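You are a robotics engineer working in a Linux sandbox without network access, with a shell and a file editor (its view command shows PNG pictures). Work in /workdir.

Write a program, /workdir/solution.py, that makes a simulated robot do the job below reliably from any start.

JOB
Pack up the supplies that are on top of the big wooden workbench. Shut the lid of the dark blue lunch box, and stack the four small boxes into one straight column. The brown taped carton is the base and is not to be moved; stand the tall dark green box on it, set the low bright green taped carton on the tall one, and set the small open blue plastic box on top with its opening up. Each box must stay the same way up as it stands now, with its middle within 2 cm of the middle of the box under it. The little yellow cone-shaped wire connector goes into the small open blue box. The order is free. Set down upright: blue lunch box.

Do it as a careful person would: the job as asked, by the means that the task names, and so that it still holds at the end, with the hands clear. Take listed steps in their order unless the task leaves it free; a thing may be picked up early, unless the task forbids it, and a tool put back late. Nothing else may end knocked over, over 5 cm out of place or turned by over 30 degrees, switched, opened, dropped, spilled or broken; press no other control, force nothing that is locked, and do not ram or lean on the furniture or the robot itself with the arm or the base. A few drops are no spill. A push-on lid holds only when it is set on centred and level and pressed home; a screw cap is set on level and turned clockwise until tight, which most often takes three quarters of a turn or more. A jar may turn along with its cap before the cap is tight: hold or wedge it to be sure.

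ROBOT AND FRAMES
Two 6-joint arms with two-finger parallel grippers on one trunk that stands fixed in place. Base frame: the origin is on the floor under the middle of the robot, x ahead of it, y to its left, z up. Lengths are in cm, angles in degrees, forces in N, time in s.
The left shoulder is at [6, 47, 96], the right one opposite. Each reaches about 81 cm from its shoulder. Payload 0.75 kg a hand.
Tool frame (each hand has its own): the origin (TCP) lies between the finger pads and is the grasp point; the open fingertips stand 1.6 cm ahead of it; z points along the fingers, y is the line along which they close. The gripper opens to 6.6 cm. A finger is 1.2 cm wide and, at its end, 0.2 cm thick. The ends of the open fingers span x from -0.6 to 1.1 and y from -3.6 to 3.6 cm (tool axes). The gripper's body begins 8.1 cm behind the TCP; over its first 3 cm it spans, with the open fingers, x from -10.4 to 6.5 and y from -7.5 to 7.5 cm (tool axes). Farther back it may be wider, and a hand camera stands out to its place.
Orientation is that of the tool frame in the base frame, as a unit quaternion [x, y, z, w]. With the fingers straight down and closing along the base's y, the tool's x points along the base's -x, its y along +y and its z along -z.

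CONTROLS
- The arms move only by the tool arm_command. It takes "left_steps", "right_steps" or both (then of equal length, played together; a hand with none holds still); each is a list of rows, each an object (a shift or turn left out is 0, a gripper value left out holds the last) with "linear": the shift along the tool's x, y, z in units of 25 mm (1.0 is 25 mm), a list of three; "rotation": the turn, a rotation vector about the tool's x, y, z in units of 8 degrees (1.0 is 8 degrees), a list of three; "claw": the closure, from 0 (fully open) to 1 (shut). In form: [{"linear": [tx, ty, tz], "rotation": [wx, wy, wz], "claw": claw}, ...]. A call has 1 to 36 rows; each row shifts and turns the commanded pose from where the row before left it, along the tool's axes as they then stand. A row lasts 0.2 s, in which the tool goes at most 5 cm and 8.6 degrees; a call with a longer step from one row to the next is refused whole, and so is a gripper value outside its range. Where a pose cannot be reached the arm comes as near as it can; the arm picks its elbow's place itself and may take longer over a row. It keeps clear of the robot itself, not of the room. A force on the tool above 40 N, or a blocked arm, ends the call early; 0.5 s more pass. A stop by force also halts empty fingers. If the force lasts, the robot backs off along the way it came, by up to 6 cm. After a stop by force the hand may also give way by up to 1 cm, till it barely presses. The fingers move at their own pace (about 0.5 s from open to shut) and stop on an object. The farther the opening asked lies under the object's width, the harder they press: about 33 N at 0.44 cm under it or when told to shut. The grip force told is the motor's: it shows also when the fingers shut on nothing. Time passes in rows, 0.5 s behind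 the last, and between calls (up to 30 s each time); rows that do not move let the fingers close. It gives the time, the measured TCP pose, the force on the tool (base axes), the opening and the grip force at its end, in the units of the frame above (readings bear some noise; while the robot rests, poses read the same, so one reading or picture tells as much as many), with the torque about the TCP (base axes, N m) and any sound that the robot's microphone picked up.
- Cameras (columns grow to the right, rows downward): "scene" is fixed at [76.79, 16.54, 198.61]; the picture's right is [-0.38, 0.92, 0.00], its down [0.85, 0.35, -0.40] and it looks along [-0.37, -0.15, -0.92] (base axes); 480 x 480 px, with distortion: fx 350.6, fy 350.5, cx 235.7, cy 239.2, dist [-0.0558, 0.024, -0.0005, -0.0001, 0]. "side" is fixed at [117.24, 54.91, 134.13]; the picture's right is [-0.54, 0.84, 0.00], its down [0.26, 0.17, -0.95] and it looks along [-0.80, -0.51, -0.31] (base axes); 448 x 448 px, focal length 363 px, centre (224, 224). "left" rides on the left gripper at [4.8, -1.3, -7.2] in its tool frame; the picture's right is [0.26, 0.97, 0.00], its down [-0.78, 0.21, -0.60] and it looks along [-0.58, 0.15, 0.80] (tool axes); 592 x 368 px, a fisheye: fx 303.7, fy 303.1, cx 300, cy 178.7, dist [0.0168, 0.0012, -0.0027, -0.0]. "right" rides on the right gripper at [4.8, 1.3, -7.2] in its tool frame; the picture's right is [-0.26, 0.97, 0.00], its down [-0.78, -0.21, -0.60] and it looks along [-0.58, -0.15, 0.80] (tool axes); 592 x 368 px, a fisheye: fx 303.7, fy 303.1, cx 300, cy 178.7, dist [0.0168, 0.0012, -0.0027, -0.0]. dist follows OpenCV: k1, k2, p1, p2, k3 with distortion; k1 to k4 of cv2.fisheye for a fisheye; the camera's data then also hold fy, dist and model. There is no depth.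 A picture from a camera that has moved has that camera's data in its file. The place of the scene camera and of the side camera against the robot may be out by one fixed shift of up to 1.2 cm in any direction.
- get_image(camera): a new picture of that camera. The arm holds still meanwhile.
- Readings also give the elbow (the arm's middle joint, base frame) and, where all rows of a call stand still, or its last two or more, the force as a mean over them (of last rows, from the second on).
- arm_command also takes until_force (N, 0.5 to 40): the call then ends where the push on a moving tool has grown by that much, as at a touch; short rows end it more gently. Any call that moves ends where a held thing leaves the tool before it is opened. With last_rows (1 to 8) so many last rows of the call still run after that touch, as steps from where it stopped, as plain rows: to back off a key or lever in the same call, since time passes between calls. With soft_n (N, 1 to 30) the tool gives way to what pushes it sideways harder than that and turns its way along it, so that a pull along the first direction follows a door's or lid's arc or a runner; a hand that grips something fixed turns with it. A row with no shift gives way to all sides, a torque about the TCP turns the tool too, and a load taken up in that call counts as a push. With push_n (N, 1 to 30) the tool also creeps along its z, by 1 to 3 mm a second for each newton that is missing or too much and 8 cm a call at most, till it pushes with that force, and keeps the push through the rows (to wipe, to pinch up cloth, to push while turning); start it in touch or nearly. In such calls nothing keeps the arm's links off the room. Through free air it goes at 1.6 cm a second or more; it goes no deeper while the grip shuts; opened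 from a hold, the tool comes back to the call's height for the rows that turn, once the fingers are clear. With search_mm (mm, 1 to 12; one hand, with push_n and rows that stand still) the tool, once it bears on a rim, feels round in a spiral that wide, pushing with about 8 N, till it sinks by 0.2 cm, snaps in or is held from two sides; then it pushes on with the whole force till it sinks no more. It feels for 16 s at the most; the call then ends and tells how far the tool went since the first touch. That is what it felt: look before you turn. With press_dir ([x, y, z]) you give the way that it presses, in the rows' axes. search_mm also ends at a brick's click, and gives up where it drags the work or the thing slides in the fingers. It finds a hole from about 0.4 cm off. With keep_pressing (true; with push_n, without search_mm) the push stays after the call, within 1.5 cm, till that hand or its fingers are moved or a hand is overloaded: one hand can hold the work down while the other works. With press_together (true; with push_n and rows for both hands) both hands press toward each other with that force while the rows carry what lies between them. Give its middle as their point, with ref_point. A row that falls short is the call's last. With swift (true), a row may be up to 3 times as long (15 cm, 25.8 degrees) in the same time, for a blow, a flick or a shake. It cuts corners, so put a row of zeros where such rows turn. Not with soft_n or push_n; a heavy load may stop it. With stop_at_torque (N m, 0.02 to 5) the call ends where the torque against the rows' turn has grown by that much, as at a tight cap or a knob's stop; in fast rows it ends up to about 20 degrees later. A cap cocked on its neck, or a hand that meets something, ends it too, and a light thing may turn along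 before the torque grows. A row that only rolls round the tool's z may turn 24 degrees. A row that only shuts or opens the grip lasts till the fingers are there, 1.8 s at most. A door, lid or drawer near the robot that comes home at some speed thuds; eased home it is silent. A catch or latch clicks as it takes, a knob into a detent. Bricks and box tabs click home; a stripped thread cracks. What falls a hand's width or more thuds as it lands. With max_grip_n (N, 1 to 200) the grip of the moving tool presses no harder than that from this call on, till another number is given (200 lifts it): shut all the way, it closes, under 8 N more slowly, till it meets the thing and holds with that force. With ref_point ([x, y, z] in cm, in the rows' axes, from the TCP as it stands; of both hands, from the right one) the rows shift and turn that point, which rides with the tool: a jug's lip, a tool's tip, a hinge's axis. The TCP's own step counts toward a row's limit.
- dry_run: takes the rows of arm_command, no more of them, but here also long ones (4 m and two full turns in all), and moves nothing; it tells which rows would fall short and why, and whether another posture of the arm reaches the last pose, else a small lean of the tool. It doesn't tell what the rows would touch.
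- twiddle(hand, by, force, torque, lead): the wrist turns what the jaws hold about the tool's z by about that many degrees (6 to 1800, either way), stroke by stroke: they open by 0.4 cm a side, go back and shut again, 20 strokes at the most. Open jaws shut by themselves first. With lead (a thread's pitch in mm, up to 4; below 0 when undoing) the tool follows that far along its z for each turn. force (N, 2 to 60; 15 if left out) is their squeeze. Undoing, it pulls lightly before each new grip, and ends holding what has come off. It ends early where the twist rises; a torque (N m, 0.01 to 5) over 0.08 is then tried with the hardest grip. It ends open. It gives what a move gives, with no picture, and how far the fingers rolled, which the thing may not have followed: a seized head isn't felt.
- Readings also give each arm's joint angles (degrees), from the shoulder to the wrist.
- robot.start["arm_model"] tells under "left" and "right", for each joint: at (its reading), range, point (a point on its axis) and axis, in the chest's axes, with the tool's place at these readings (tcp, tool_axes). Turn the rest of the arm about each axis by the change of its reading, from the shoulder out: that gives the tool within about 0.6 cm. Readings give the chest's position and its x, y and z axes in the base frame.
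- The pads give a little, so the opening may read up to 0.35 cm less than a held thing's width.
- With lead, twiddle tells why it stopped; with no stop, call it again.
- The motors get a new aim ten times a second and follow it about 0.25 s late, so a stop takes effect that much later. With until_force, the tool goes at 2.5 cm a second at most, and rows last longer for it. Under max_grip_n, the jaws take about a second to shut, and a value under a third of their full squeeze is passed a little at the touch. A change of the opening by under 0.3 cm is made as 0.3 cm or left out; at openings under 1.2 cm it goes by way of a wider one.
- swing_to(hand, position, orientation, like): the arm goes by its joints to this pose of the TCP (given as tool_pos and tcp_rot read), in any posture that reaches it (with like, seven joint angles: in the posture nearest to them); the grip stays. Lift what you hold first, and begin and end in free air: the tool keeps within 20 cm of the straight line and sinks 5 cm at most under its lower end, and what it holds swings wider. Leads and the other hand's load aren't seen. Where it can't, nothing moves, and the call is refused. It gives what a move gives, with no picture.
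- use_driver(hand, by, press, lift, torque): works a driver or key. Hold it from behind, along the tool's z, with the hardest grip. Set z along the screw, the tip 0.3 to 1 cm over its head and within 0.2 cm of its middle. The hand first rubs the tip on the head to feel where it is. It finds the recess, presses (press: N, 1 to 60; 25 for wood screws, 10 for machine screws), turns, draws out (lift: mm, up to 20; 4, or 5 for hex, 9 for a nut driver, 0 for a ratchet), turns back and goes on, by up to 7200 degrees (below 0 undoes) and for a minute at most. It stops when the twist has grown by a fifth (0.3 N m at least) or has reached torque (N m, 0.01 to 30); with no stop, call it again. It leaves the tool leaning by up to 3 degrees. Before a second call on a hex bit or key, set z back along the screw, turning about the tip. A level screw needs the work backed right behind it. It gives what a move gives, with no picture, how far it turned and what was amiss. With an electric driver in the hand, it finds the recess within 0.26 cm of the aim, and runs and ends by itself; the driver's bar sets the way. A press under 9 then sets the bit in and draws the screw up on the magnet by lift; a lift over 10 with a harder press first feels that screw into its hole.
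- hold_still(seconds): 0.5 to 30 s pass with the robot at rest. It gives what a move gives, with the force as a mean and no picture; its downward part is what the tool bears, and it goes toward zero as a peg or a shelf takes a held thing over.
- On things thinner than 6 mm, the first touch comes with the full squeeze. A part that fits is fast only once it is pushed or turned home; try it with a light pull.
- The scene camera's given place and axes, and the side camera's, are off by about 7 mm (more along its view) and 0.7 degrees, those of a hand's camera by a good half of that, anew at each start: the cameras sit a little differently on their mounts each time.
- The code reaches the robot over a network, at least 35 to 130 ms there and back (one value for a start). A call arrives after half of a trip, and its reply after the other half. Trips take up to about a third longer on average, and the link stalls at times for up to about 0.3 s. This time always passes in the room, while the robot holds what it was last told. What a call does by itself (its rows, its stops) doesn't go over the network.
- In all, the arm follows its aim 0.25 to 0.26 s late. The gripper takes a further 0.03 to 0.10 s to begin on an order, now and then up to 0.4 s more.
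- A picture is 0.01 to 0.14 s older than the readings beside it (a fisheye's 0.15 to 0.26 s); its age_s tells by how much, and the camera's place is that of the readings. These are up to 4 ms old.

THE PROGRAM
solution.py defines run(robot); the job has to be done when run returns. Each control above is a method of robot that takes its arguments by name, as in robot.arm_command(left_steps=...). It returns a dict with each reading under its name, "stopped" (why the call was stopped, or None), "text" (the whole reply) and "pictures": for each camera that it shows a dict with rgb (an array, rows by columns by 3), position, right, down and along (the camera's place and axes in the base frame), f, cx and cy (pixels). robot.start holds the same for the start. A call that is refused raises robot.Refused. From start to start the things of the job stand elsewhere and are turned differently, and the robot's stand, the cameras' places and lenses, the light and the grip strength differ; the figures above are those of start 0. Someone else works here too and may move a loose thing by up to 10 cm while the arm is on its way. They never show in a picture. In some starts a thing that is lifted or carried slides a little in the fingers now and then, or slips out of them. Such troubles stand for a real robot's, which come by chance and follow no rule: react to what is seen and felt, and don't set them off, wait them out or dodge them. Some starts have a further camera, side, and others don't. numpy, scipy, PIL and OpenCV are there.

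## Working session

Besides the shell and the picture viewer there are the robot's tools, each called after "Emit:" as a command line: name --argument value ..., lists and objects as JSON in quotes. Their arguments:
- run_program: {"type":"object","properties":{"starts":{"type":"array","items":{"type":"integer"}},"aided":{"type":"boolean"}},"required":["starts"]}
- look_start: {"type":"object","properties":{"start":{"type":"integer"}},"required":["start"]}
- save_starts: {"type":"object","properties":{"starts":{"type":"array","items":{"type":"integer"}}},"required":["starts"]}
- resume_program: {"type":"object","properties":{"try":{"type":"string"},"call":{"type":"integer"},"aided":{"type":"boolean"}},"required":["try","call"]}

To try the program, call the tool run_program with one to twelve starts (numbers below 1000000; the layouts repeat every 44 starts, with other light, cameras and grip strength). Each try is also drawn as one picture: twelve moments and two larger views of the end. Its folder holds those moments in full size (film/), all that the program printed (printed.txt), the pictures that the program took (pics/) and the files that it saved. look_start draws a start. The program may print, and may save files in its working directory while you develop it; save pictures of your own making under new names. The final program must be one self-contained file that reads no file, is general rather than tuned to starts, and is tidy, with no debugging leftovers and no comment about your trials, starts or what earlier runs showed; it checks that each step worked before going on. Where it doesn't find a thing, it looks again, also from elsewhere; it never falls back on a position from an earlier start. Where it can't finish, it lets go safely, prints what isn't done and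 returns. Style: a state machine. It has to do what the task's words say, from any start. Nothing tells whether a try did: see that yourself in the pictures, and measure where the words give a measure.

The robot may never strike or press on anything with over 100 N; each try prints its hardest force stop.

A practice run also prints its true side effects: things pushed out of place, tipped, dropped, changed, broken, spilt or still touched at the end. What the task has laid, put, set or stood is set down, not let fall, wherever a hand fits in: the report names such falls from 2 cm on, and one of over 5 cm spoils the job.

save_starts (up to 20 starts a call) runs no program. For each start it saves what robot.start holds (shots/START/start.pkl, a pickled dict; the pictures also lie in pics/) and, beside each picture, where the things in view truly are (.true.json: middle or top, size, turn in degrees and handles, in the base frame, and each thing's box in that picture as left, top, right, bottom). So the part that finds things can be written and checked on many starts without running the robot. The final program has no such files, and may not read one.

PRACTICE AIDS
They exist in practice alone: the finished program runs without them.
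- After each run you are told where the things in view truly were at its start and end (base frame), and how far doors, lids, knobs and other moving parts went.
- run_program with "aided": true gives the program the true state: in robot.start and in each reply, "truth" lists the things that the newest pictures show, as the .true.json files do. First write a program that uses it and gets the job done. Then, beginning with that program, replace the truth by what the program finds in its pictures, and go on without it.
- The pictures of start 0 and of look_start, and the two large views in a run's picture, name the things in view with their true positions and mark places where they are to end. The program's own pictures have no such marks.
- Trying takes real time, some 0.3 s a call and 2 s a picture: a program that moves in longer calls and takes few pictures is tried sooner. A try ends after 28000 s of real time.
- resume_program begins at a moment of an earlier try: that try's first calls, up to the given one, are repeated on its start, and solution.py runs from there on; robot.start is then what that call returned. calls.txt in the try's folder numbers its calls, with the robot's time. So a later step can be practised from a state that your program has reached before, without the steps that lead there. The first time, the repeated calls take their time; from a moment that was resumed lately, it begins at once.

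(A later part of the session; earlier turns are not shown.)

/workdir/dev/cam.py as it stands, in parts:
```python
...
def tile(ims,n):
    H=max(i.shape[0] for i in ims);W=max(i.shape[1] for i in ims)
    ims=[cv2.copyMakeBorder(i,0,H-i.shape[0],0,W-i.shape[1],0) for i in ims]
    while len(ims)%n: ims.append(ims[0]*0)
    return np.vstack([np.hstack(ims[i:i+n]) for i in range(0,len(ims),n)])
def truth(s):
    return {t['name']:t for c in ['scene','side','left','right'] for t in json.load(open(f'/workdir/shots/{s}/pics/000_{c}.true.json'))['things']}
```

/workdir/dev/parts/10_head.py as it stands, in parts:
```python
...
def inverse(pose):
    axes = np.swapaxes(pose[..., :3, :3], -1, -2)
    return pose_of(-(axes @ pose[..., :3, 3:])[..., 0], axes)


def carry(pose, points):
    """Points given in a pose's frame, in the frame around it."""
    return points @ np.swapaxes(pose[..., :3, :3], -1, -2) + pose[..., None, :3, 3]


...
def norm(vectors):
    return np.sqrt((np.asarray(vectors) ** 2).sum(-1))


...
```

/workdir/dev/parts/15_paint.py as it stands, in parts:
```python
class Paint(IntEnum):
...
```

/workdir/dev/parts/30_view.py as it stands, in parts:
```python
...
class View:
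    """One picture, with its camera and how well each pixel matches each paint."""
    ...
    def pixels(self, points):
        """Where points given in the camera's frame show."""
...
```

```bash
cd /workdir; cat dev/parts/30_view.py; cat dev/vis.py
```

```text
# ------------------------------------------------------------------------------------ seeing

WOOD_TINT = np.array([0.12, -0.25])


class View:
    """One picture, with its camera and how well each pixel matches each paint."""

    def __init__(self, picture):
        self.pose = pose_of(picture["position"],
                            np.transpose([picture[key] for key in ("right", "down", "along")]))
        self.focal = np.array([picture["f"], picture.get("fy", picture["f"])])
        self.centre = np.array([picture["cx"], picture["cy"]])
        self.fisheye = picture.get("model") == "fisheye"
        self.distortion = np.array(picture.get("dist", np.zeros(5)), float)
        self.rgb = np.asarray(picture["rgb"], np.float32)
        self.opponent = cv2.GaussianBlur(self.rgb, (0, 0), 0.6) @ np.float32(
            [[0.33, 2.0, 0.0], [0.34, -2.0, 1.3], [0.33, 0.0, -1.3]])
        self.matches = self.match_paints()
        self.open = np.ones(self.rgb.shape[:2], np.float32)

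    def match_paints(self):
        """Colours are taken as log ratios, with the bare wood in the picture as the reference."""
        logs = np.log(cv2.GaussianBlur(self.rgb, (0, 0), 1.0 if self.fisheye else 0.6) + 4)
        red, blue, light = logs[..., 0] - logs[..., 1], logs[..., 2] - logs[..., 1], logs[..., 1]
        tint, level = WOOD_TINT, 5.0
        for reach in (0.09, 0.05, 0.04):
            wood = (np.abs(red - tint[0]) < reach) & (np.abs(blue - tint[1]) < reach + 0.02)
            wood &= light > 4.6
            if wood.mean() > 0.03:
                tint, level = np.median([red[wood], blue[wood]], axis=1), np.median(light[wood])
        red, blue, light = red + WOOD_TINT[0] - tint[0], blue + WOOD_TINT[1] - tint[1], light - level
        grey = ramp(np.hypot(red - 0.03, blue + 0.04), 0.15, 0.09)
        match = np.zeros((len(Paint),) + red.shape, np.float32)
        match[Paint.BLUE] = (ramp(red, -0.08, -0.2) * ramp(blue, -0.02, 0.1)
                             * ramp(red + 0.8 * blue, 0.04, -0.04))
        match[Paint.NAVY] = (ramp(blue, 0.08, 0.2) * ramp(red, 0.0, -0.05)
                             * ramp(red + 0.8 * blue, -0.04, 0.04))
        match[Paint.GREEN] = ramp(red, 0.0, -0.14) * ramp(blue, -0.1, -0.18)
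        match[Paint.DARK] = (ramp(light, -0.15, -0.45) * ramp(red, 0.03, -0.06) * ramp(red, -0.3, -0.2)
                             * ramp(blue, 0.12, 0.04) * ramp(blue, -0.26, -0.18))
        match[Paint.YELLOW] = ramp(blue, -0.48, -0.62) * ramp(red, 0.32, 0.24) * ramp(red, -0.05, 0.03)
        match[Paint.BROWN] = (ramp(red, 0.12, 0.18) * ramp(red, 0.36, 0.3)
                              * ramp(blue, -0.2, -0.28) * ramp(blue, -0.56, -0.46))
        match[Paint.TAPE] = np.maximum(
            ramp(blue - red * 0.5, -0.42, -0.52) * ramp(red, 0.02, 0.1) * ramp(red, 0.32, 0.26),
            0.5 * ramp(light, 0.15, 0.3))
        match[Paint.GREEN_SIDE] = np.maximum(match[Paint.GREEN], 0.7 * grey)
        match[Paint.BROWN_SIDE] = np.maximum(match[Paint.BROWN], 0.7 * grey)
        return match

    def pixels(self, points):
        """Where points given in the camera's frame show."""
        k = self.distortion
        if self.fisheye:
            radius = norm(points[..., :2])[..., None] + 1e-9
            angle = np.arctan2(radius, points[..., 2:])
            square = angle * angle
            bent = angle * (1 + square * (k[0] + square * (k[1] + square * (k[2] + square * k[3]))))
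            flat = points[..., :2] * np.where(angle < 1.6, bent, angle) / radius
        else:
            flat = points[..., :2] / np.maximum(points[..., 2:], 1e-3)
            square = (flat * flat).sum(-1, keepdims=True)
            skew = k[[3, 2]] * square + 2 * flat * (flat @ k[[3, 2]])[..., None]
            flat = flat * (1 + square * (k[0] + square * (k[1] + square * k[4]))) + skew
        return flat * self.focal + self.centre

    @staticmethod
    def sample(image, pixels):
        """The image's values at rows of pixels; zero outside it."""
        pixels = np.clip(pixels, -9, 9999).astype(np.float32)
        return cv2.remap(image, pixels[..., 0], pixels[..., 1], cv2.INTER_LINEAR)

    def cover(self, shape, relative, chosen):
        """Per pose of the shape in the camera's frame: the area of its patches that matches
        their paint, and the area of them that shows at all (both in pixels)."""
        points = carry(relative, shape.points[chosen])
        normals = shape.normals[chosen] @ np.swapaxes(relative[..., :3, :3], -1, -2)
        facing = np.maximum(-(normals * points).sum(-1), 0) / norm(points) ** 3
        pixels = self.pixels(points)
        areas = facing * shape.areas[chosen] * self.focal.prod() * self.sample(self.open, pixels)
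        matching = np.zeros(len(relative))
        for paint in np.unique(shape.paints[chosen]):
            mine = shape.paints[chosen] == paint
            matching += (self.sample(self.matches[paint], pixels[:, mine]) * areas[:, mine]).sum(-1)
        return matching, areas.sum(-1)


def hidden_behind(eye, points, blocks, balls):
    """Which points are hidden from the eye by blocks (pose, size) or balls (x, y, z, radius)."""
    hidden = np.zeros(len(points), bool)
    for pose, size in blocks:
        origin = carry(inverse(pose), eye[None])
        rays = carry(inverse(pose), points) - origin + 1e-9
        ends = (np.multiply.outer([-0.5, 0.5], size)[:, None] - origin) / rays
        enter, leave = ends.min(0).max(-1), ends.max(0).min(-1)
        hidden |= (enter < leave) & (leave > 0) & (enter < 0.995)
    if len(balls):
        rays, middles = points - eye, balls[:, :3] - eye
        nearest = np.clip(rays @ middles.T / norm(rays)[:, None] ** 2, 0, 1)
        hidden |= (norm(nearest[..., None] * rays[:, None] - middles) < balls[:, 3]).any(-1)
    return hidden


class Fit:
    """The pose of a shape that best explains a view.

    Both the shape and the camera may be off from where they are thought to be: `doubt` and
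    `camera_doubt` are the standard deviations of their shifts and turns, the camera's about `pivot`.
    """

    def __init__(self, view, shape, guess, doubt, camera_doubt=np.zeros(6), pivot=np.zeros(3),
                 blocks=(), balls=()):
        self.view, self.shape, self.guess, self.pivot = view, shape, guess, pivot
        self.blocks, self.balls = blocks, balls
        self.doubt = np.r_[doubt, camera_doubt].astype(float)
        self.free = self.doubt > 0
        self.state = np.zeros(self.free.sum())
        self.covariance = np.eye(len(self.state))
        self.fill = self.shown = self.outline = 0.0

    def poses(self, states):
        """The shape's and the camera's poses for states counted in standard deviations."""
        values = np.zeros(states.shape[:-1] + (12,))
        values[..., self.free] = states * self.doubt[self.free]
        return (twist(values[..., :6], self.guess[:3, 3]) @ self.guess,
                twist(values[..., 6:], self.pivot) @ self.view.pose)

    def relative(self, states):
        pose, camera = self.poses(states)
        return inverse(camera) @ pose

    @property
    def pose(self):
        return self.poses(self.state)[0]

    @property
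    def camera(self):
        return self.poses(self.state)[1]

    def unhidden(self, points):
        pose, camera = self.poses(self.state)
        return ~hidden_behind(camera[:3, 3], carry(pose, points), self.blocks, self.balls)

    def patches_in_sight(self, most):
        eye = inverse(self.relative(self.state))[:3, 3]
        rays = eye - self.shape.points
        facing = (rays * self.shape.normals).sum(-1) > -0.15 * norm(rays)
        chosen = np.flatnonzero(facing & self.unhidden(self.shape.points))
        return np.sort(RANDOM.permutation(chosen)[:most])

    def search(self, rounds=12, tries=300):
        """Random search for the pose whose patches cover the most matching colour."""
        spread = np.eye(len(self.state)) * 1.3
        for step in range(rounds):
            chosen = self.patches_in_sight(400 if step < rounds - 3 else 1000)
            if len(chosen) < 10:
                break
            states = self.state + RANDOM.normal(size=(tries * (1 if step else 4), len(spread))) @ spread
            matching, area = self.view.cover(self.shape, self.relative(states), chosen)
            score = (2 * matching - area) / (area.max() + 1) - 0.002 * (states ** 2).sum(-1)
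            best = states[np.argsort(score)[-tries // 10:]]
            offsets = best - self.state
            spread = np.linalg.cholesky(0.7 * offsets.T @ offsets / len(best) * (0.6 if step else 0.4)
                                        + 0.35 * spread.T @ spread).T
            self.state = best[-tries // 20:].mean(0)
        return self.judge()

    def judge(self):
        """fill: how much of what shows has the right colour; shown: how much of the shape shows."""
        relative = self.relative(self.state)
        points = carry(relative, self.shape.points)
        facing = np.maximum(-(self.shape.normals @ relative[:3, :3].T * points).sum(-1), 0)
        whole = (facing / norm(points) ** 3 * self.shape.areas).sum() * self.view.focal.prod()
        chosen = self.patches_in_sight(None)
        self.fill = self.shown = 0.0
        if len(chosen):
            matching, area = self.view.cover(self.shape, relative[None], chosen)
            self.fill, self.shown = matching[0] / (area[0] + 1), area[0] / (whole + 1)
        return self

    def edge_samples(self):
        """Points on the edges in sight, their directions, a point on the painted side of each,
        the paint, and whether it is a crease between two faces in sight."""
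        eye = inverse(self.relative(self.state))[:3, 3]
        rows = []
        for index, edge in enumerate(self.shape.edges):
            middle, along = edge.middle, edge.half / norm(edge.half)
            ray = (eye - middle) / norm(eye - middle)
            seen = [ray @ face for face in edge.faces]
            crease = len(seen) == 2 and min(seen) > 0.04
            if max(seen) < 0.04 or (crease and edge.radius):
                continue
            if crease:
                middle = middle + edge.crease_shift
            elif edge.radius:
                aside = np.cross(along, ray) / norm(np.cross(along, ray))
                middle = middle + edge.radius * (edge.inward - aside * np.sign(aside @ edge.inward))
            count = int(np.clip(norm(edge.half) * self.view.focal[0] / norm(eye - middle) / 1.5, 3, 30))
            for point in middle + np.outer(cells(1.85, 1.85 / count), edge.half):
                rows.append((point, along, edge.inward, edge.paint, crease, index))
        if not rows:
            return None
        columns = [np.array(column) for column in zip(*rows)]
        pixels = self.view.pixels(carry(self.relative(self.state), columns[0]))
        keep = self.unhidden(columns[0]) & (self.view.sample(self.view.open, pixels[None])[0] > 0.99)
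        return [column[keep] for column in columns] if keep.sum() > 8 else None

    def find_edges(self, samples, reach):
        """Across each sample: the outward normal, where the picture's edge lies, and its weight."""
        points, along, inside, paints, creases = samples[:5]
        view, relative = self.view, self.relative(self.state)
        here, ahead, within = (view.pixels(carry(relative, points + step * 0.05))
                               for step in (0, along, inside))
        tangent = (ahead - here) / (norm(ahead - here)[:, None] + 1e-9)
        normal = tangent[:, ::-1] * [1, -1]
        normal *= np.where(((within - here) * normal).sum(-1) > 0, -1, 1)[:, None]
        offsets = np.arange(-reach, reach + 0.1, 0.5)
        line = here[:, None] + offsets[:, None] * normal[:, None]
        normals, tangents = normal[:, None], tangent[:, None]
        step = sum(view.sample(view.opponent, line + normals + side * tangents)
                   - view.sample(view.opponent, line - normals + side * tangents)
                   for side in (-1.5, 0, 1.5)) / 3
        strength = norm(step)
        painted = np.zeros_like(strength)
        for paint in np.unique(paints):
            mine = paints == paint
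            inner, outer = (view.sample(view.matches[paint], (line + side * normals)[mine])
                            for side in (-2, 2.5))
            painted[mine] = np.where(creases[mine, None], (inner + outer) / 3, inner * (1 - 0.6 * outer))
        clear = np.minimum(*(view.sample(view.open, line + side * normals) for side in (-2, 2))) > 0.99
        peak = (strength >= np.roll(strength, 1, 1)) & (strength >= np.roll(strength, -1, 1))
        worth = strength / (strength + 12) * ramp(strength, 3, 7) * (0.1 + painted) * peak * clear
        worth[:, [0, -1]] = 0
        best = np.clip((worth * np.exp(-(offsets / reach) ** 2)).argmax(1), 1, len(offsets) - 2)
        before, top, after = (strength[np.arange(len(best)), best + i] for i in (-1, 0, 1))
        fine = np.clip(0.25 * (after - before) / (2 * top - before - after + 1e-6), -0.5, 0.5)
        found = here + (offsets[best] + fine)[:, None] * normal
        return normal, found, worth[np.arange(len(best)), best]

    def polish(self, reaches=(8, 6, 4, 3, 2, 2)):
        """Gauss-Newton steps that lay the shape's edges on the picture's."""
        size = len(self.state)
        for reach in reaches:
            samples = self.edge_samples()
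            if samples is None:
                self.outline = 0.0
                break
            normal, found, worth = self.find_edges(samples, reach)
            for _ in range(3):
                states = self.state + np.r_[np.zeros((1, size)), 0.01 * np.eye(size)]
                misses = ((self.view.pixels(carry(self.relative(states), samples[0])) - found)
                          * normal).sum(-1)
                slopes, miss = (misses[1:] - misses[0]) / 0.01, misses[0]
                weights = worth / (1 + (miss / (0.3 * reach)) ** 2) ** 2
                self.covariance = np.linalg.inv((slopes * weights) @ slopes.T + np.eye(size))
                self.state = self.state - self.covariance @ (slopes @ (weights * miss) + self.state)
            outer = ~samples[4]
            self.outline = ((np.abs(miss) < 1.2) & (worth > 0.12))[outer].sum() / max(outer.sum(), 1)
            self.marks = found, worth, miss, samples
        return self.judge()


import sys,glob,pickle,json,time
exec(''.join(open(f).read() for f in sorted(glob.glob('/workdir/dev/parts/[123]*.py'))))
from cam import truth,tile,pose,fk
SHAPES={'screw box':plain_box((8.5,6,15),Paint.DARK),'wall box':plain_box((9.5,5.7,7),Paint.BLUE),
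 'box of brads':taped_carton((9,5,4),Paint.GREEN,Paint.GREEN_SIDE,2.3,1.6),'box of cabinet screws':taped_carton((11,7,6),Paint.BROWN,Paint.BROWN_SIDE,2.4,2.4)}
def tp(t): return pose_of(t['centre'],turn(2,t['yaw']))
def drawfit(im,f,sc=1,off=(0,0),col=(255,0,255)):
    rel=f.relative(f.state); eye=inverse(rel)[:3,3]
    for e in f.shape.edges:
        m,h=e.middle,e.half
        if max((eye-m)@a for a in e.faces)>0:
            uv=f.view.pixels(carry(rel,m+np.linspace(-1,1,9)[:,None]*h))
            if np.abs(uv).max()<3000: cv2.polylines(im,[(((uv-off+.5)*sc-.5)*8).astype(np.int32)],False,col,1,cv2.LINE_AA,3)
def crop(f,size=300,text=''):
    uv=f.view.pixels(carry(f.relative(f.state),f.shape.points)); H,W=f.view.rgb.shape[:2]; uv=np.clip(uv,0,[W,H])
    lo,hi=uv.min(0),uv.max(0); h=int((hi-lo).max()*.62+5); c=((lo+hi)/2).astype(int)
    im=cv2.copyMakeBorder(f.view.rgb.astype(np.uint8),400,400,400,400,0)[c[1]-h+400:c[1]+h+400,c[0]-h+400:c[0]+h+400]
    im=cv2.resize(im,(size,size),interpolation=cv2.INTER_CUBIC); drawfit(im,f,size/(2*h),c-h)
    cv2.putText(im,text,(3,14),0,0.45,(255,255,255),3);cv2.putText(im,text,(3,14),0,0.45,(200,0,0),1); return im
def finger_mask(view,tool,w):
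    for s in(-1,1):
        P=np.array([(.2+sx*(.5+.33*d),s*(w/2+o),1.6-d) for d in np.linspace(0,7.5,16) for sx in(-1,1) for o in(.13*d,.15+min(.42*d,3))])
        uv=view.pixels(carry(inverse(view.pose)@tool,P)).reshape(-1,4,2)
        for a,b in zip(uv[:-1],uv[1:]): cv2.fillConvexPoly(view.open,cv2.convexHull(np.r_[a,b].astype(np.int32)),0)
    view.open=cv2.erode(view.open,np.ones((15,15)))
```

```bash
cd /workdir; cat dev/kin.py dev/core0.py; cat dev/cam.py dev/cstat.py dev/pm.py
```

```text
import numpy as np, pickle, time, os
from scipy.spatial.transform import Rotation as Rot
def rz(a):
    a=np.radians(a);c,s=np.cos(a),np.sin(a);return np.array([[c,-s,0],[s,c,0],[0,0,1.]])
def ry(a):
    a=np.radians(a);c,s=np.cos(a),np.sin(a);return np.array([[c,0,s],[0,1.,0],[-s,0,c]])
def rx(a):
    a=np.radians(a);c,s=np.cos(a),np.sin(a);return np.array([[1.,0,0],[0,c,-s],[0,s,c]])
L1,L2,L3,BEND=30.594,30.0,20.0,11.31
SH={'left':np.array([6,47,96.]),'right':np.array([6,-47,96.])}
SG={'left':np.array([-1,1,1,-1,1,-1.]),'right':np.ones(6)}
def fk(h,q7):
    q=np.delete(np.array(q7,float),2)*SG[h]
    A=rz(q[0]); E=SH[h]+A@ry(q[1]+BEND)[:,2]*L1; F=A@ry(q[1]+q[2]); W=E+F[:,2]*L2
    R=F@rz(q[3])@ry(q[4])@rz(q[5]); return W+R[:,2]*L3,R
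def ik(h,p,R,flip=False):
    w=np.array(p)-R[:,2]*L3-SH[h]; d=np.linalg.norm(w)
    if d>L1+L2-1e-3: return None
    q1=np.degrees(np.arctan2(w[1],w[0])); el=np.degrees(np.arctan2(np.hypot(w[0],w[1]),w[2]))
    a=np.degrees(np.arccos((L1**2+d*d-L2**2)/(2*L1*d))); b=np.degrees(np.arccos((L2**2+d*d-L1**2)/(2*L2*d)))
    q2=el-a-BEND; q3=el+b-q2
    M=(rz(q1)@ry(q2+q3)).T@R
    s=-1 if flip else 1
    q5=s*np.degrees(np.arccos(np.clip(M[2,2],-1,1))); q4=np.degrees(np.arctan2(s*M[1,2],s*M[0,2])); q6=np.degrees(np.arctan2(s*M[2,1],-s*M[2,0]))
    return np.insert(np.array([q1,q2,q3,q4,q5,q6])*SG[h],2,0)
def orient(yaw,pitch,roll=0):
    return rz(yaw)@ry(90+pitch)@rz(roll)
def pose(r,h):
    return np.array(r[h+'_tool_pos']),Rot.from_quat(r[h+'_tcp_rot']).as_matrix()
def rows_to(p0,R0,p1,R1,step=2.5,ang=6,claw=None,n=None):
    rv=Rot.from_matrix(R0.T@R1).as_rotvec()
    n=n or max(1,int(np.ceil(max(np.linalg.norm(p1-p0)/step,np.degrees(np.linalg.norm(rv))/ang))))
    out=[]
    for i in range(n):
        R=R0@Rot.from_rotvec(rv*i/n).as_matrix()
        row={'linear':(R.T@(p1-p0)/n/2.5).tolist(),'rotation':(np.degrees(rv)/n/8).tolist()}
        if claw is not None: row['claw']=claw
        out.append(row)
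    return out
class Rec:
    def __init__(s,robot): s.r=robot; s.log=[('start',{},robot.start)]; s.last=robot.start
    def __getattr__(s,n):
        def f(**k):
            try: o=getattr(s.r,n)(**k)
            except s.r.Refused as e:
                print('REFUSED',n,e); return None
            s.log.append((n,k,o))
            if 'left_tool_pos' in o: s.last=o
            return o
        return f
    def save(s): pickle.dump(s.log,open('log.pkl','wb'))
def show(r,h,tag=''):
    p,R=pose(r,h)
    print(tag,'t',r['time_s'],p,'q',r[h+'_joint angles'],'F',r[h+'_ft_force'],'w',r[h+'_gripper_width'],r[h+'_finger_force'],r['stopped'],list(r.get('pictures',{})))
def turn(axis, deg):
    a = np.radians(np.asarray(deg, float))
    i, j = (axis + 1) % 3, (axis + 2) % 3
    m = np.zeros(a.shape + (3, 3))
    m[..., axis, axis] = 1
    m[..., i, i] = m[..., j, j] = np.cos(a)
    m[..., j, i], m[..., i, j] = np.sin(a), -np.sin(a)
    return m
def fkv(h,q):
    q=np.asarray(q,float); A=turn(2,q[...,0]); E=SH[h]+(A@turn(1,q[...,1]+BEND))[...,2]*L1
    F=A@turn(1,q[...,1]+q[...,2]); W=E+F[...,2]*L2; R=F@turn(2,q[...,3])@turn(1,q[...,4])@turn(2,q[...,5])
    return E,W,W+R[...,2]*L3,R
def can(h,q7): return np.delete(np.array(q7,float),2)*SG[h]
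def hand_pts(w):
    P=[]
    for d in (0,2,4,6,7.5):
        for sx in(-1,1):
            for sy in(-1,1): P.append((.25+sx*(.55+.31*d),sy*(w/2+.2+min(.4*d,3)),1.6-d,0))
    for y in np.linspace(-6,6,7): P.append((0,y,-9.5,2.8))
    P+=[(5,0,-8,2.5),(-1,0,-14,3.5),(-9,0,-12,3.5),(0,0,-19,4.5)]
    return np.array(P)
def clear(h,qs,T,w=6.6):
    E,W,p,R=fkv(h,qs); H=hand_pts(w)
    P=p[:,None]+np.einsum('nij,kj->nki',R,H[:,:3]); f=np.linspace(0,1,8)[None,:,None]
    P=np.concatenate([P,E[:,None]*(1-f)+W[:,None]*f],1); rad=np.r_[H[:,3],np.full(8,4.)]
    d=(P[...,2]-90-rad).min()
    for c,s,yaw in T:
        e=np.abs((P-c)@rz(yaw))-np.array(s)/2
        d=min(d,(np.linalg.norm(np.maximum(e,0),axis=-1)+np.minimum(e.max(-1),0)-rad).min())
    return d
import numpy as np,cv2,pickle,json,sys
sys.path.insert(0,'/workdir/dev')
from kin import *
def axes(c): return np.array([c['right'],c['down'],c['along']],float).T
def proj_c(c,X):
    d=c.get('dist',None)
    if c.get('model')=='fisheye':
        r=np.hypot(X[...,0],X[...,1])+1e-9; t=np.arctan2(r,X[...,2]); t2=t*t
        s=t*(1+t2*(d[0]+t2*(d[1]+t2*(d[2]+t2*d[3]))))/r; x,y=X[...,0]*s,X[...,1]*s
    else:
        x,y=X[...,0]/X[...,2],X[...,1]/X[...,2]
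        if d is not None:
            r2=x*x+y*y; k=1+r2*(d[0]+r2*(d[1]+r2*d[4]))
            x,y=x*k+2*d[2]*x*y+d[3]*(r2+2*x*x),y*k+d[2]*(r2+2*y*y)+2*d[3]*x*y
    return np.stack([c['f']*x+c['cx'],c.get('fy',c['f'])*y+c['cy']],-1)
def proj(c,P): return proj_c(c,(np.asarray(P,float)-c['position'])@axes(c))
def box_edges(ctr,size,R,eye):
    h=np.array(size)/2; e=R.T@(eye-ctr); out=[]
    for a in range(3):
        b,c=(a+1)%3,(a+2)%3
        for sb in(-1,1):
            for sc in(-1,1):
                vb,vc=e[b]*sb>h[b],e[c]*sc>h[c]
                if vb or vc:
                    p=np.zeros(3);p[b]=sb*h[b];p[c]=sc*h[c];d=np.zeros(3);d[a]=h[a]
                    out.append((ctr+R@(p-d),ctr+R@(p+d),vb!=vc))
    return out
def draw(im,c,things,col=(255,0,255),sc=1):
    for t in things:
        if 'size' not in t: continue
        for a,b,_ in box_edges(np.array(t['centre']),t['size'],rz(t['yaw']),np.array(c['position'])):
            uv=proj(c,a+np.linspace(0,1,12)[:,None]*(b-a))
            if np.abs(uv).max()<3000: cv2.polylines(im,[((uv+.5)*sc*8-4).astype(np.int32)],False,col,1,cv2.LINE_AA,3)
def tile(ims,n):
    H=max(i.shape[0] for i in ims);W=max(i.shape[1] for i in ims)
    ims=[cv2.copyMakeBorder(i,0,H-i.shape[0],0,W-i.shape[1],0) for i in ims]
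    while len(ims)%n: ims.append(ims[0]*0)
    return np.vstack([np.hstack(ims[i:i+n]) for i in range(0,len(ims),n)])
def truth(s):
    return {t['name']:t for c in ['scene','side','left','right'] for t in json.load(open(f'/workdir/shots/{s}/pics/000_{c}.true.json'))['things']}
from cam import *
from scipy.optimize import least_squares
import itertools
def truecam(s,cam):
    c=dict(pickle.load(open(f'/workdir/shots/{s}/start.pkl','rb'))['pictures'][cam])
    th=[t for t in json.load(open(f'/workdir/shots/{s}/pics/000_{cam}.true.json'))['things'] if 'size' in t and t['name']!='wire connector' and t['name']!='lunch box']
    A=axes(c); H,W=c['rgb'].shape[:2]
    def mk(x):
        d=dict(c); B=Rot.from_rotvec(x[:3]*.012).as_matrix()@A; d['right'],d['down'],d['along']=B.T; d['position']=c['position']+x[3:]*1.0; return d
    def res(x):
        d=mk(x); r=list(x*.3)
        for t in th:
            P=np.array(t['centre'])+(np.array(list(itertools.product((-.5,.5),repeat=3)))*t['size'])@rz(t['yaw']).T
            uv=proj(d,P); b=np.r_[uv.min(0),uv.max(0)]
            if min(t['box'])>1 and max(t['box'])<W-2: r+=list(b-t['box'])
        return r
    o=least_squares(res,np.zeros(6),loss='soft_l1'); return mk(o.x),np.std(o.fun[6:]),o.fun[6:].reshape(-1,4).mean(0)
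if __name__=='__main__':
    S={}
    for s in range(60):
        c,e,m=truecam(s,'scene'); T=truth(s); im=np.log(c['rgb'].astype(np.float32)+4)
        if s<4: print(e,m)
        def samp(P):
            uv=proj(c,P.reshape(-1,3)).astype(np.float32); v=cv2.remap(im,uv[None,:,0],uv[None,:,1],1)[0]
            return np.c_[v[:,0]-v[:,1],v[:,2]-v[:,1],v[:,1]]
        g=lambda xs,ys,zs:np.stack(np.meshgrid(xs,ys,zs),-1)
        wood=samp(g(np.arange(52,72,.5),np.arange(-25,45,.5),[90.])); w=np.median(wood,0)
        S.setdefault('woodabs',[]).append(w[None]); S.setdefault('wood',[]).append(wood[::40]-w)
        def on(n,tag,xs,ys,zs):
            t=T[n]; S.setdefault(tag,[]).append(samp(np.array(t['centre'])+g(xs,ys,zs)@rz(t['yaw']).T)-w)
        l=np.linspace
        on('box of cabinet screws','brown',l(-4.5,4.5,6),[-2.4,2.4],[3]);on('box of cabinet screws','tape',l(-4.5,4.5,10),[0],[3])
        on('box of brads','green',l(-3.5,3.5,6),[-1.8,1.8],[2]);on('box of brads','tape2',l(-3.5,3.5,10),[0],[2])
        on('screw box','dark',l(-3.5,3.5,4),l(-2,2,3),[7.5]);on('wall box','blue',l(-4,4,4),l(-2,2,3),[3.5])
        on('wire connector','yellow',[0],[0],[-.5,0,.5])
        pv=T['lunch box lid']['pivot']; S.setdefault('navy',[]).append(samp(np.array(pv)+g(l(1,12,4),l(-8,8,4),[0]))-w)
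    for k,v in S.items():
        v=np.concatenate(v); print(k.ljust(8),*[np.percentile(v[:,i],[2,16,50,84,98]).round(2) for i in range(3)])
import sys,glob,cv2,numpy as np,os
out=sys.argv[1]; n=int(sys.argv[2]); fs=sys.argv[3:]
ims=[]
for f in fs:
    im=cv2.imread(f); cv2.putText(im,os.path.basename(f)[:-4],(5,18),0,0.55,(0,0,255),2); ims.append(im)
H=max(i.shape[0] for i in ims);W=max(i.shape[1] for i in ims)
ims=[cv2.copyMakeBorder(i,0,H-i.shape[0],0,W-i.shape[1],0) for i in ims]
while len(ims)%n: ims.append(ims[0]*0)
cv2.imwrite(out,np.vstack([np.hstack(ims[i:i+n]) for i in range(0,len(ims),n)]))
```

View /workdir/start0/pics/000_scene.png

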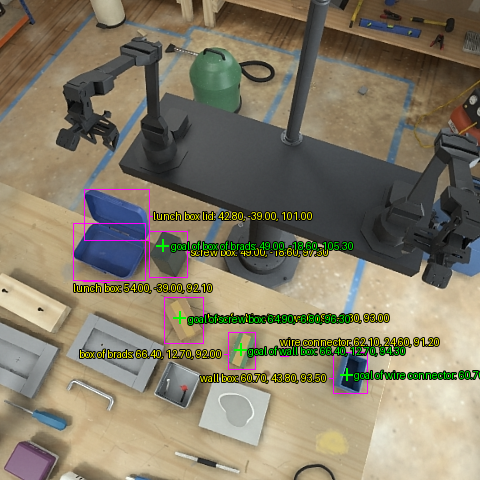

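View /workdir/start0/pics/000_side.png

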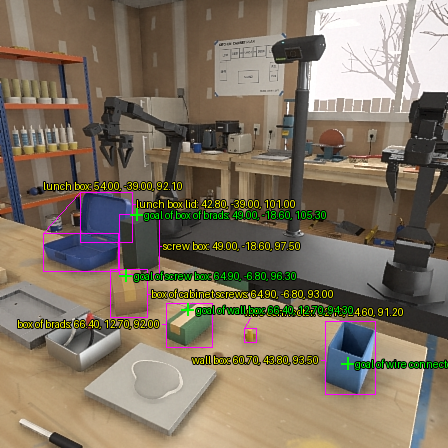

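```bash
cd /workdir; cat dev/a6.py dev/a8.py; cat dev/e4.py; python3 -c "
import json
print(json.dumps(json.load(open('shots/0/pics/000_scene.true.json'))))"
```

```text
from vis import *
ims=[];out=[]
for run,s in(('007_start10',10),('007_start18',18),('004_start0',0)):
    log=pickle.load(open(f'/workdir/runs/{run}/log.pkl','rb')); T=truth(s)
    for n,k,o in log:
        if 'left_tool_pos' in o: last=o
        if n=='get_image' and k['camera'] in('left','right'):
            h=k['camera']; v=View(o['pictures'][h]); tool=pose_of(*pose(last,h)); finger_mask(v,tool,last[h+'_gripper_width'])
            for name,sh in SHAPES.items():
                bl=[(tp(T[m]),SHAPES[m].size+.6) for m in SHAPES if m!=name]
                f=Fit(v,sh,tp(T[name]),np.zeros(6),[.8,.8,.8,3.5,3.5,3.5],tool[:3,3],bl).judge()
                if f.shown<.55 or norm(f.relative(f.state)[:3,3])>38: continue
                t=time.time(); f.search().polish(); t=time.time()-t
                e=between(tool,f.camera@inverse(v.pose)@tool)
                print(len(ims),s,h,name[-6:].ljust(6),'d%2.0f fill %.2f shown %.2f out %.2f'%(norm(f.relative(f.state)[:3,3]),f.fill,f.shown,f.outline),e.round(1),np.round(last[h+'_joint angles']).astype(int)[[0,1,3,4,5,6]])
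                ims.append(crop(f,220,'%d %.2f %.2f'%(len(ims),f.fill,f.outline)))
print(t)
cv2.imwrite('/workdir/dev/a.png',tile(ims[:48],8)[...,::-1])
from vis import *
from scipy.optimize import least_squares
def fingers(x,w=6.6):
    sh=Shape((1,1,1))
    for s in(-1,1):
        P=np.array([[x[0],x[1],-1.2],[x[2],x[3],1.6],[x[2],0,1.6],[x[4],0,1.6],[x[5],x[6],-1.2]])+[0,w/2,0]; P*= [1,s,1]; mid=P.mean(0)
        for i in(0,2,3): sh.edges.append(Edge((P[i]+P[i+1])/2,(P[i+1]-P[i])/2,(-Z+X,),Paint.DARK,mid-(P[i]+P[i+1])/2+(0 if i==2 else 0)))
    sh.add_patches(np.zeros((1,3)),-Z,1,0); return sh
x=np.array([1.5,1.2,.68,.12,-.27,-1.1,.35]); F=[]
for s in range(0,60):
    st=pickle.load(open(f'/workdir/shots/{s}/start.pkl','rb'))
    for h in('left','right'):
        v=View(st['pictures'][h]); v.matches[Paint.DARK]=ramp(v.opponent[...,0],95,70); v.matches=v.matches[:4].copy(); tool=pose_of(*pose(st,h)); F.append((v,tool,st[h+'_gripper_width']))
    if s>=24: break
for it in range(4):
    fits=[Fit(v,fingers(x,w),tool,np.zeros(6),[.25,.25,.25,.3,.3,.3],v.pose[:3,3]).polish((14,10,6,4,3,3)) for v,tool,w in F]
    data=[]
    for f,(v,tool,w) in zip(fits,F):
        S=f.edge_samples(); n,found,wo=f.find_edges(S,4); E=f.shape.edges
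        t=np.array([(p-E[i].middle)@E[i].half/(E[i].half@E[i].half) for p,i in zip(S[0],S[5])]); data.append((f,w,S[5],t,n,found,wo))
    def res(y):
        r=[]
        for k,(f,w,idx,t,n,found,wo) in enumerate(data):
            E=fingers(y[:7],w).edges; P=np.array([e.middle for e in E])[idx]+t[:,None]*np.array([e.half for e in E])[idx]
            r.append(((f.view.pixels(carry(f.relative(f.state),P))-found)*n).sum(-1)*np.sqrt(wo))
        return np.concatenate(r)
    o=least_squares(res,x,loss='cauchy'); x=o.x
    e=np.array([carry(inverse(tool),f.camera[None,:3,3])[0]-carry(inverse(tool),v.pose[None,:3,3])[0] for f,(v,tool,w) in zip(fits,F)])
    print(x.round(2),np.median(np.abs(o.fun)).round(2),e.mean(0).round(2),e.std(0).round(2),np.percentile([f.outline for f in fits],[0,10,50]).round(2))
ims=[]
for f in sorted(fits,key=lambda f:f.outline)[:12:2]:
    im=cv2.resize(f.view.rgb[60:260,130:470].astype(np.uint8),None,fx=1.5,fy=1.5); drawfit(im,f,1.5,np.array([130,60])); ims.append(im)
cv2.imwrite('/workdir/dev/a.png',tile(ims,3)[...,::-1])
CAM={'left':np.array([4.8,-1.3,-7.2]),'right':np.array([4.8,1.3,-7.2])}
def run(robot):
    b=Rec(robot); tr={t['name']:t for t in robot.start['truth'] if t['centre'][0]<76}
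    T=[(np.array(t['centre']),t['size'],t['yaw']) for t in tr.values() if 'size' in t]
    pv=tr['lunch box lid']['pivot']; T.append((np.array([pv[0]+3,pv[1],99.5]),[24,22,19],0))
    rng=np.random.default_rng(int(robot.start['pictures']['scene']['position'][0]*100))
    def go(h,q):
        q0=can(h,b.last[h+'_joint angles']); n=int(np.ceil(np.abs(q-q0).max()/4))+1
        qs=q0+(q-q0)*np.linspace(0,1,n+1)[:,None]; 
        if clear(h,qs,T)<3.0: return False
        _,_,p,R=fkv(h,qs); rows=[]; pp,RR=cmd[h]
        for i in range(1,n+1): rows+=rows_to(pp,RR,p[i],R[i],step=4.5,ang=8); pp,RR=p[i],R[i]
        for i in range(0,len(rows),36): r=b.arm_command(**{h+'_steps':rows[i:i+36]})
        cmd[h]=pp,RR
        e=can(h,r[h+'_joint angles'])-q
        print(h,q0.round(0),'->',q.round(0),'err',e.round(1),r['stopped'])
        if np.abs(e).max()>6: sw(h,q)
        return True
    def sw(h,q):
        _,_,p,R=fkv(h,q); b.swing_to(hand=h,position=p.tolist(),orientation=Rot.from_matrix(R).as_quat().tolist(),like=np.insert(q*SG[h],2,0).tolist()); cmd[h]=p,R
    cmd={}
    home=lambda h:np.array([10 if h=='left' else -10,-25,85,0,100,0.])
    for h in('left','right'): sw(h,can(h,b.last[h+'_joint angles'])+[0,-6,0,0,0,0])
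    for h in('left','right'): go(h,home(h))
    b.get_image(camera='scene')
    for h,names in(('left',['wall box','box of brads','box of brads','box of cabinet screws','wire connector']),('right',['screw box','box of cabinet screws','screw box','lunch box'])):
        got=0
        for it in range(600):
            t=tr[names[got%len(names)]]; c=np.array(t['centre']); rad=np.degrees(np.arctan2(*(c-SH[h])[1::-1]))
            yaw=rng.choice([0,rad])+rng.normal()*6; pitch=rng.uniform(22,70); R=orient(yaw,pitch)
            dist=rng.uniform(19,32)+(5 if t['name']=='screw box' else 0); a=np.radians(rng.uniform(15,24))
            p=c-R@(CAM[h]+dist*np.array([-np.sin(a),0,np.cos(a)]))
            qs=[can(h,q) for q in(ik(h,p,R),ik(h,p,R,True)) if q is not None]
            if not qs: continue
            q=min(qs,key=lambda q:abs(q[3]))
            if abs(q[4])<8 or q[4]>120 or q[2]>150 or not go(h,q): continue
            b.get_image(camera=h); got+=1
            if got>=14: break
        if not go(h,home(h)):
            q=can(h,b.last[h+'_joint angles'])+[0,-20,0,0,0,0]; go(h,q); go(h,home(h))
    b.save()
{"time_s": 0.0, "things": [{"name": "lunch box lid", "centre": [42.8, -39.0, 101.0], "handles": [[42.6, -39.0, 108.1]], "moves": "turns", "axis": [0.0, -1.0, 0.0], "pivot": [46.9, -39.0, 94.4], "now": 105.0, "shut_open": [0.0, 105.0], "box": [84, 189, 149, 240]}, {"name": "screw box", "centre": [49.0, -18.6, 97.5], "size": [8.5, 6.0, 15.0], "yaw": 0.0, "tilt": 0, "foot_top_z": [90.0, 105.0], "box": [149, 231, 187, 277]}, {"name": "box of cabinet screws", "centre": [64.9, -6.8, 93.0], "size": [11.0, 7.0, 6.0], "yaw": -127.0, "tilt": 0, "foot_top_z": [90.0, 96.0], "box": [164, 297, 203, 343]}, {"name": "box of brads", "centre": [66.4, 12.7, 92.0], "size": [9.0, 5.0, 4.0],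 "yaw": 0.0, "tilt": 0, "foot_top_z": [90.0, 94.0], "box": [228, 332, 255, 369]}, {"name": "wall box", "centre": [60.7, 43.8, 93.5], "size": [9.5, 5.7, 7.0], "yaw": 0.0, "tilt": 0, "foot_top_z": [90.0, 97.0], "box": [333, 352, 367, 393]}, {"name": "wire connector", "centre": [62.1, 24.6, 91.2], "size": [2.4, 1.5, 2.4], "yaw": 125.0, "tilt": 0, "foot_top_z": [90.0, 92.4], "box": [280, 351, 288, 356]}, {"name": "lunch box", "centre": [54.0, -39.0, 92.1], "size": [21.0, 13.8, 4.3], "yaw": 90.0, "tilt": 0, "foot_top_z": [90.0, 94.3], "box": [73, 223, 145, 280]}]}
```

```bash
cd /workdir/dev; cat > b1.py <<'E'
from vis import *
ims=[];cs=[]
for run,s in(('007_start10',10),('007_start18',18),('007_start3',3),('007_start27',27),('004_start0',0)):
    try: log=pickle.load(open(f'/workdir/runs/{run}/log.pkl','rb'))
    except Exception as e: print(run,e); continue
    T=truth(s)
    for n,k,o in log:
        if n=='get_image' and k['camera'] in('left','right'):
            v=View(o['pictures'][k['camera']])
            if v.matches[Paint.NAVY].sum()>20000: ims.append(v.rgb.astype(np.uint8))
            c=carry(inverse(v.pose),np.array([T['wire connector']['centre']]))
            if norm(c)<27:
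                y=cv2.GaussianBlur(v.matches[Paint.YELLOW],(0,0),5); uv=v.pixels(c)[0]
                if 20<uv[0]<570 and 10<uv[1]<350:
                    yy,xx=np.mgrid[:368,:592]; y=y*(np.hypot(xx-uv[0],yy-uv[1])<45); j,i=np.unravel_index(y.argmax(),y.shape)
                    im=cv2.copyMakeBorder(v.rgb.astype(np.uint8),40,40,40,40,0)[j:j+80,i:i+80]; cs.append(cv2.resize(im,(240,240),interpolation=cv2.INTER_CUBIC))
print(len(ims),len(cs))
cv2.imwrite('a.png',tile(ims[:6],2)[...,::-1]); cv2.imwrite('b.png',tile(cs[:15],5)[...,::-1])
E
python3 b1.py
```

```text
007_start3 [Errno 2] No such file or directory: '/workdir/runs/007_start3/log.pkl'
007_start27 [Errno 2] No such file or directory: '/workdir/runs/007_start27/log.pkl'
7 14
```

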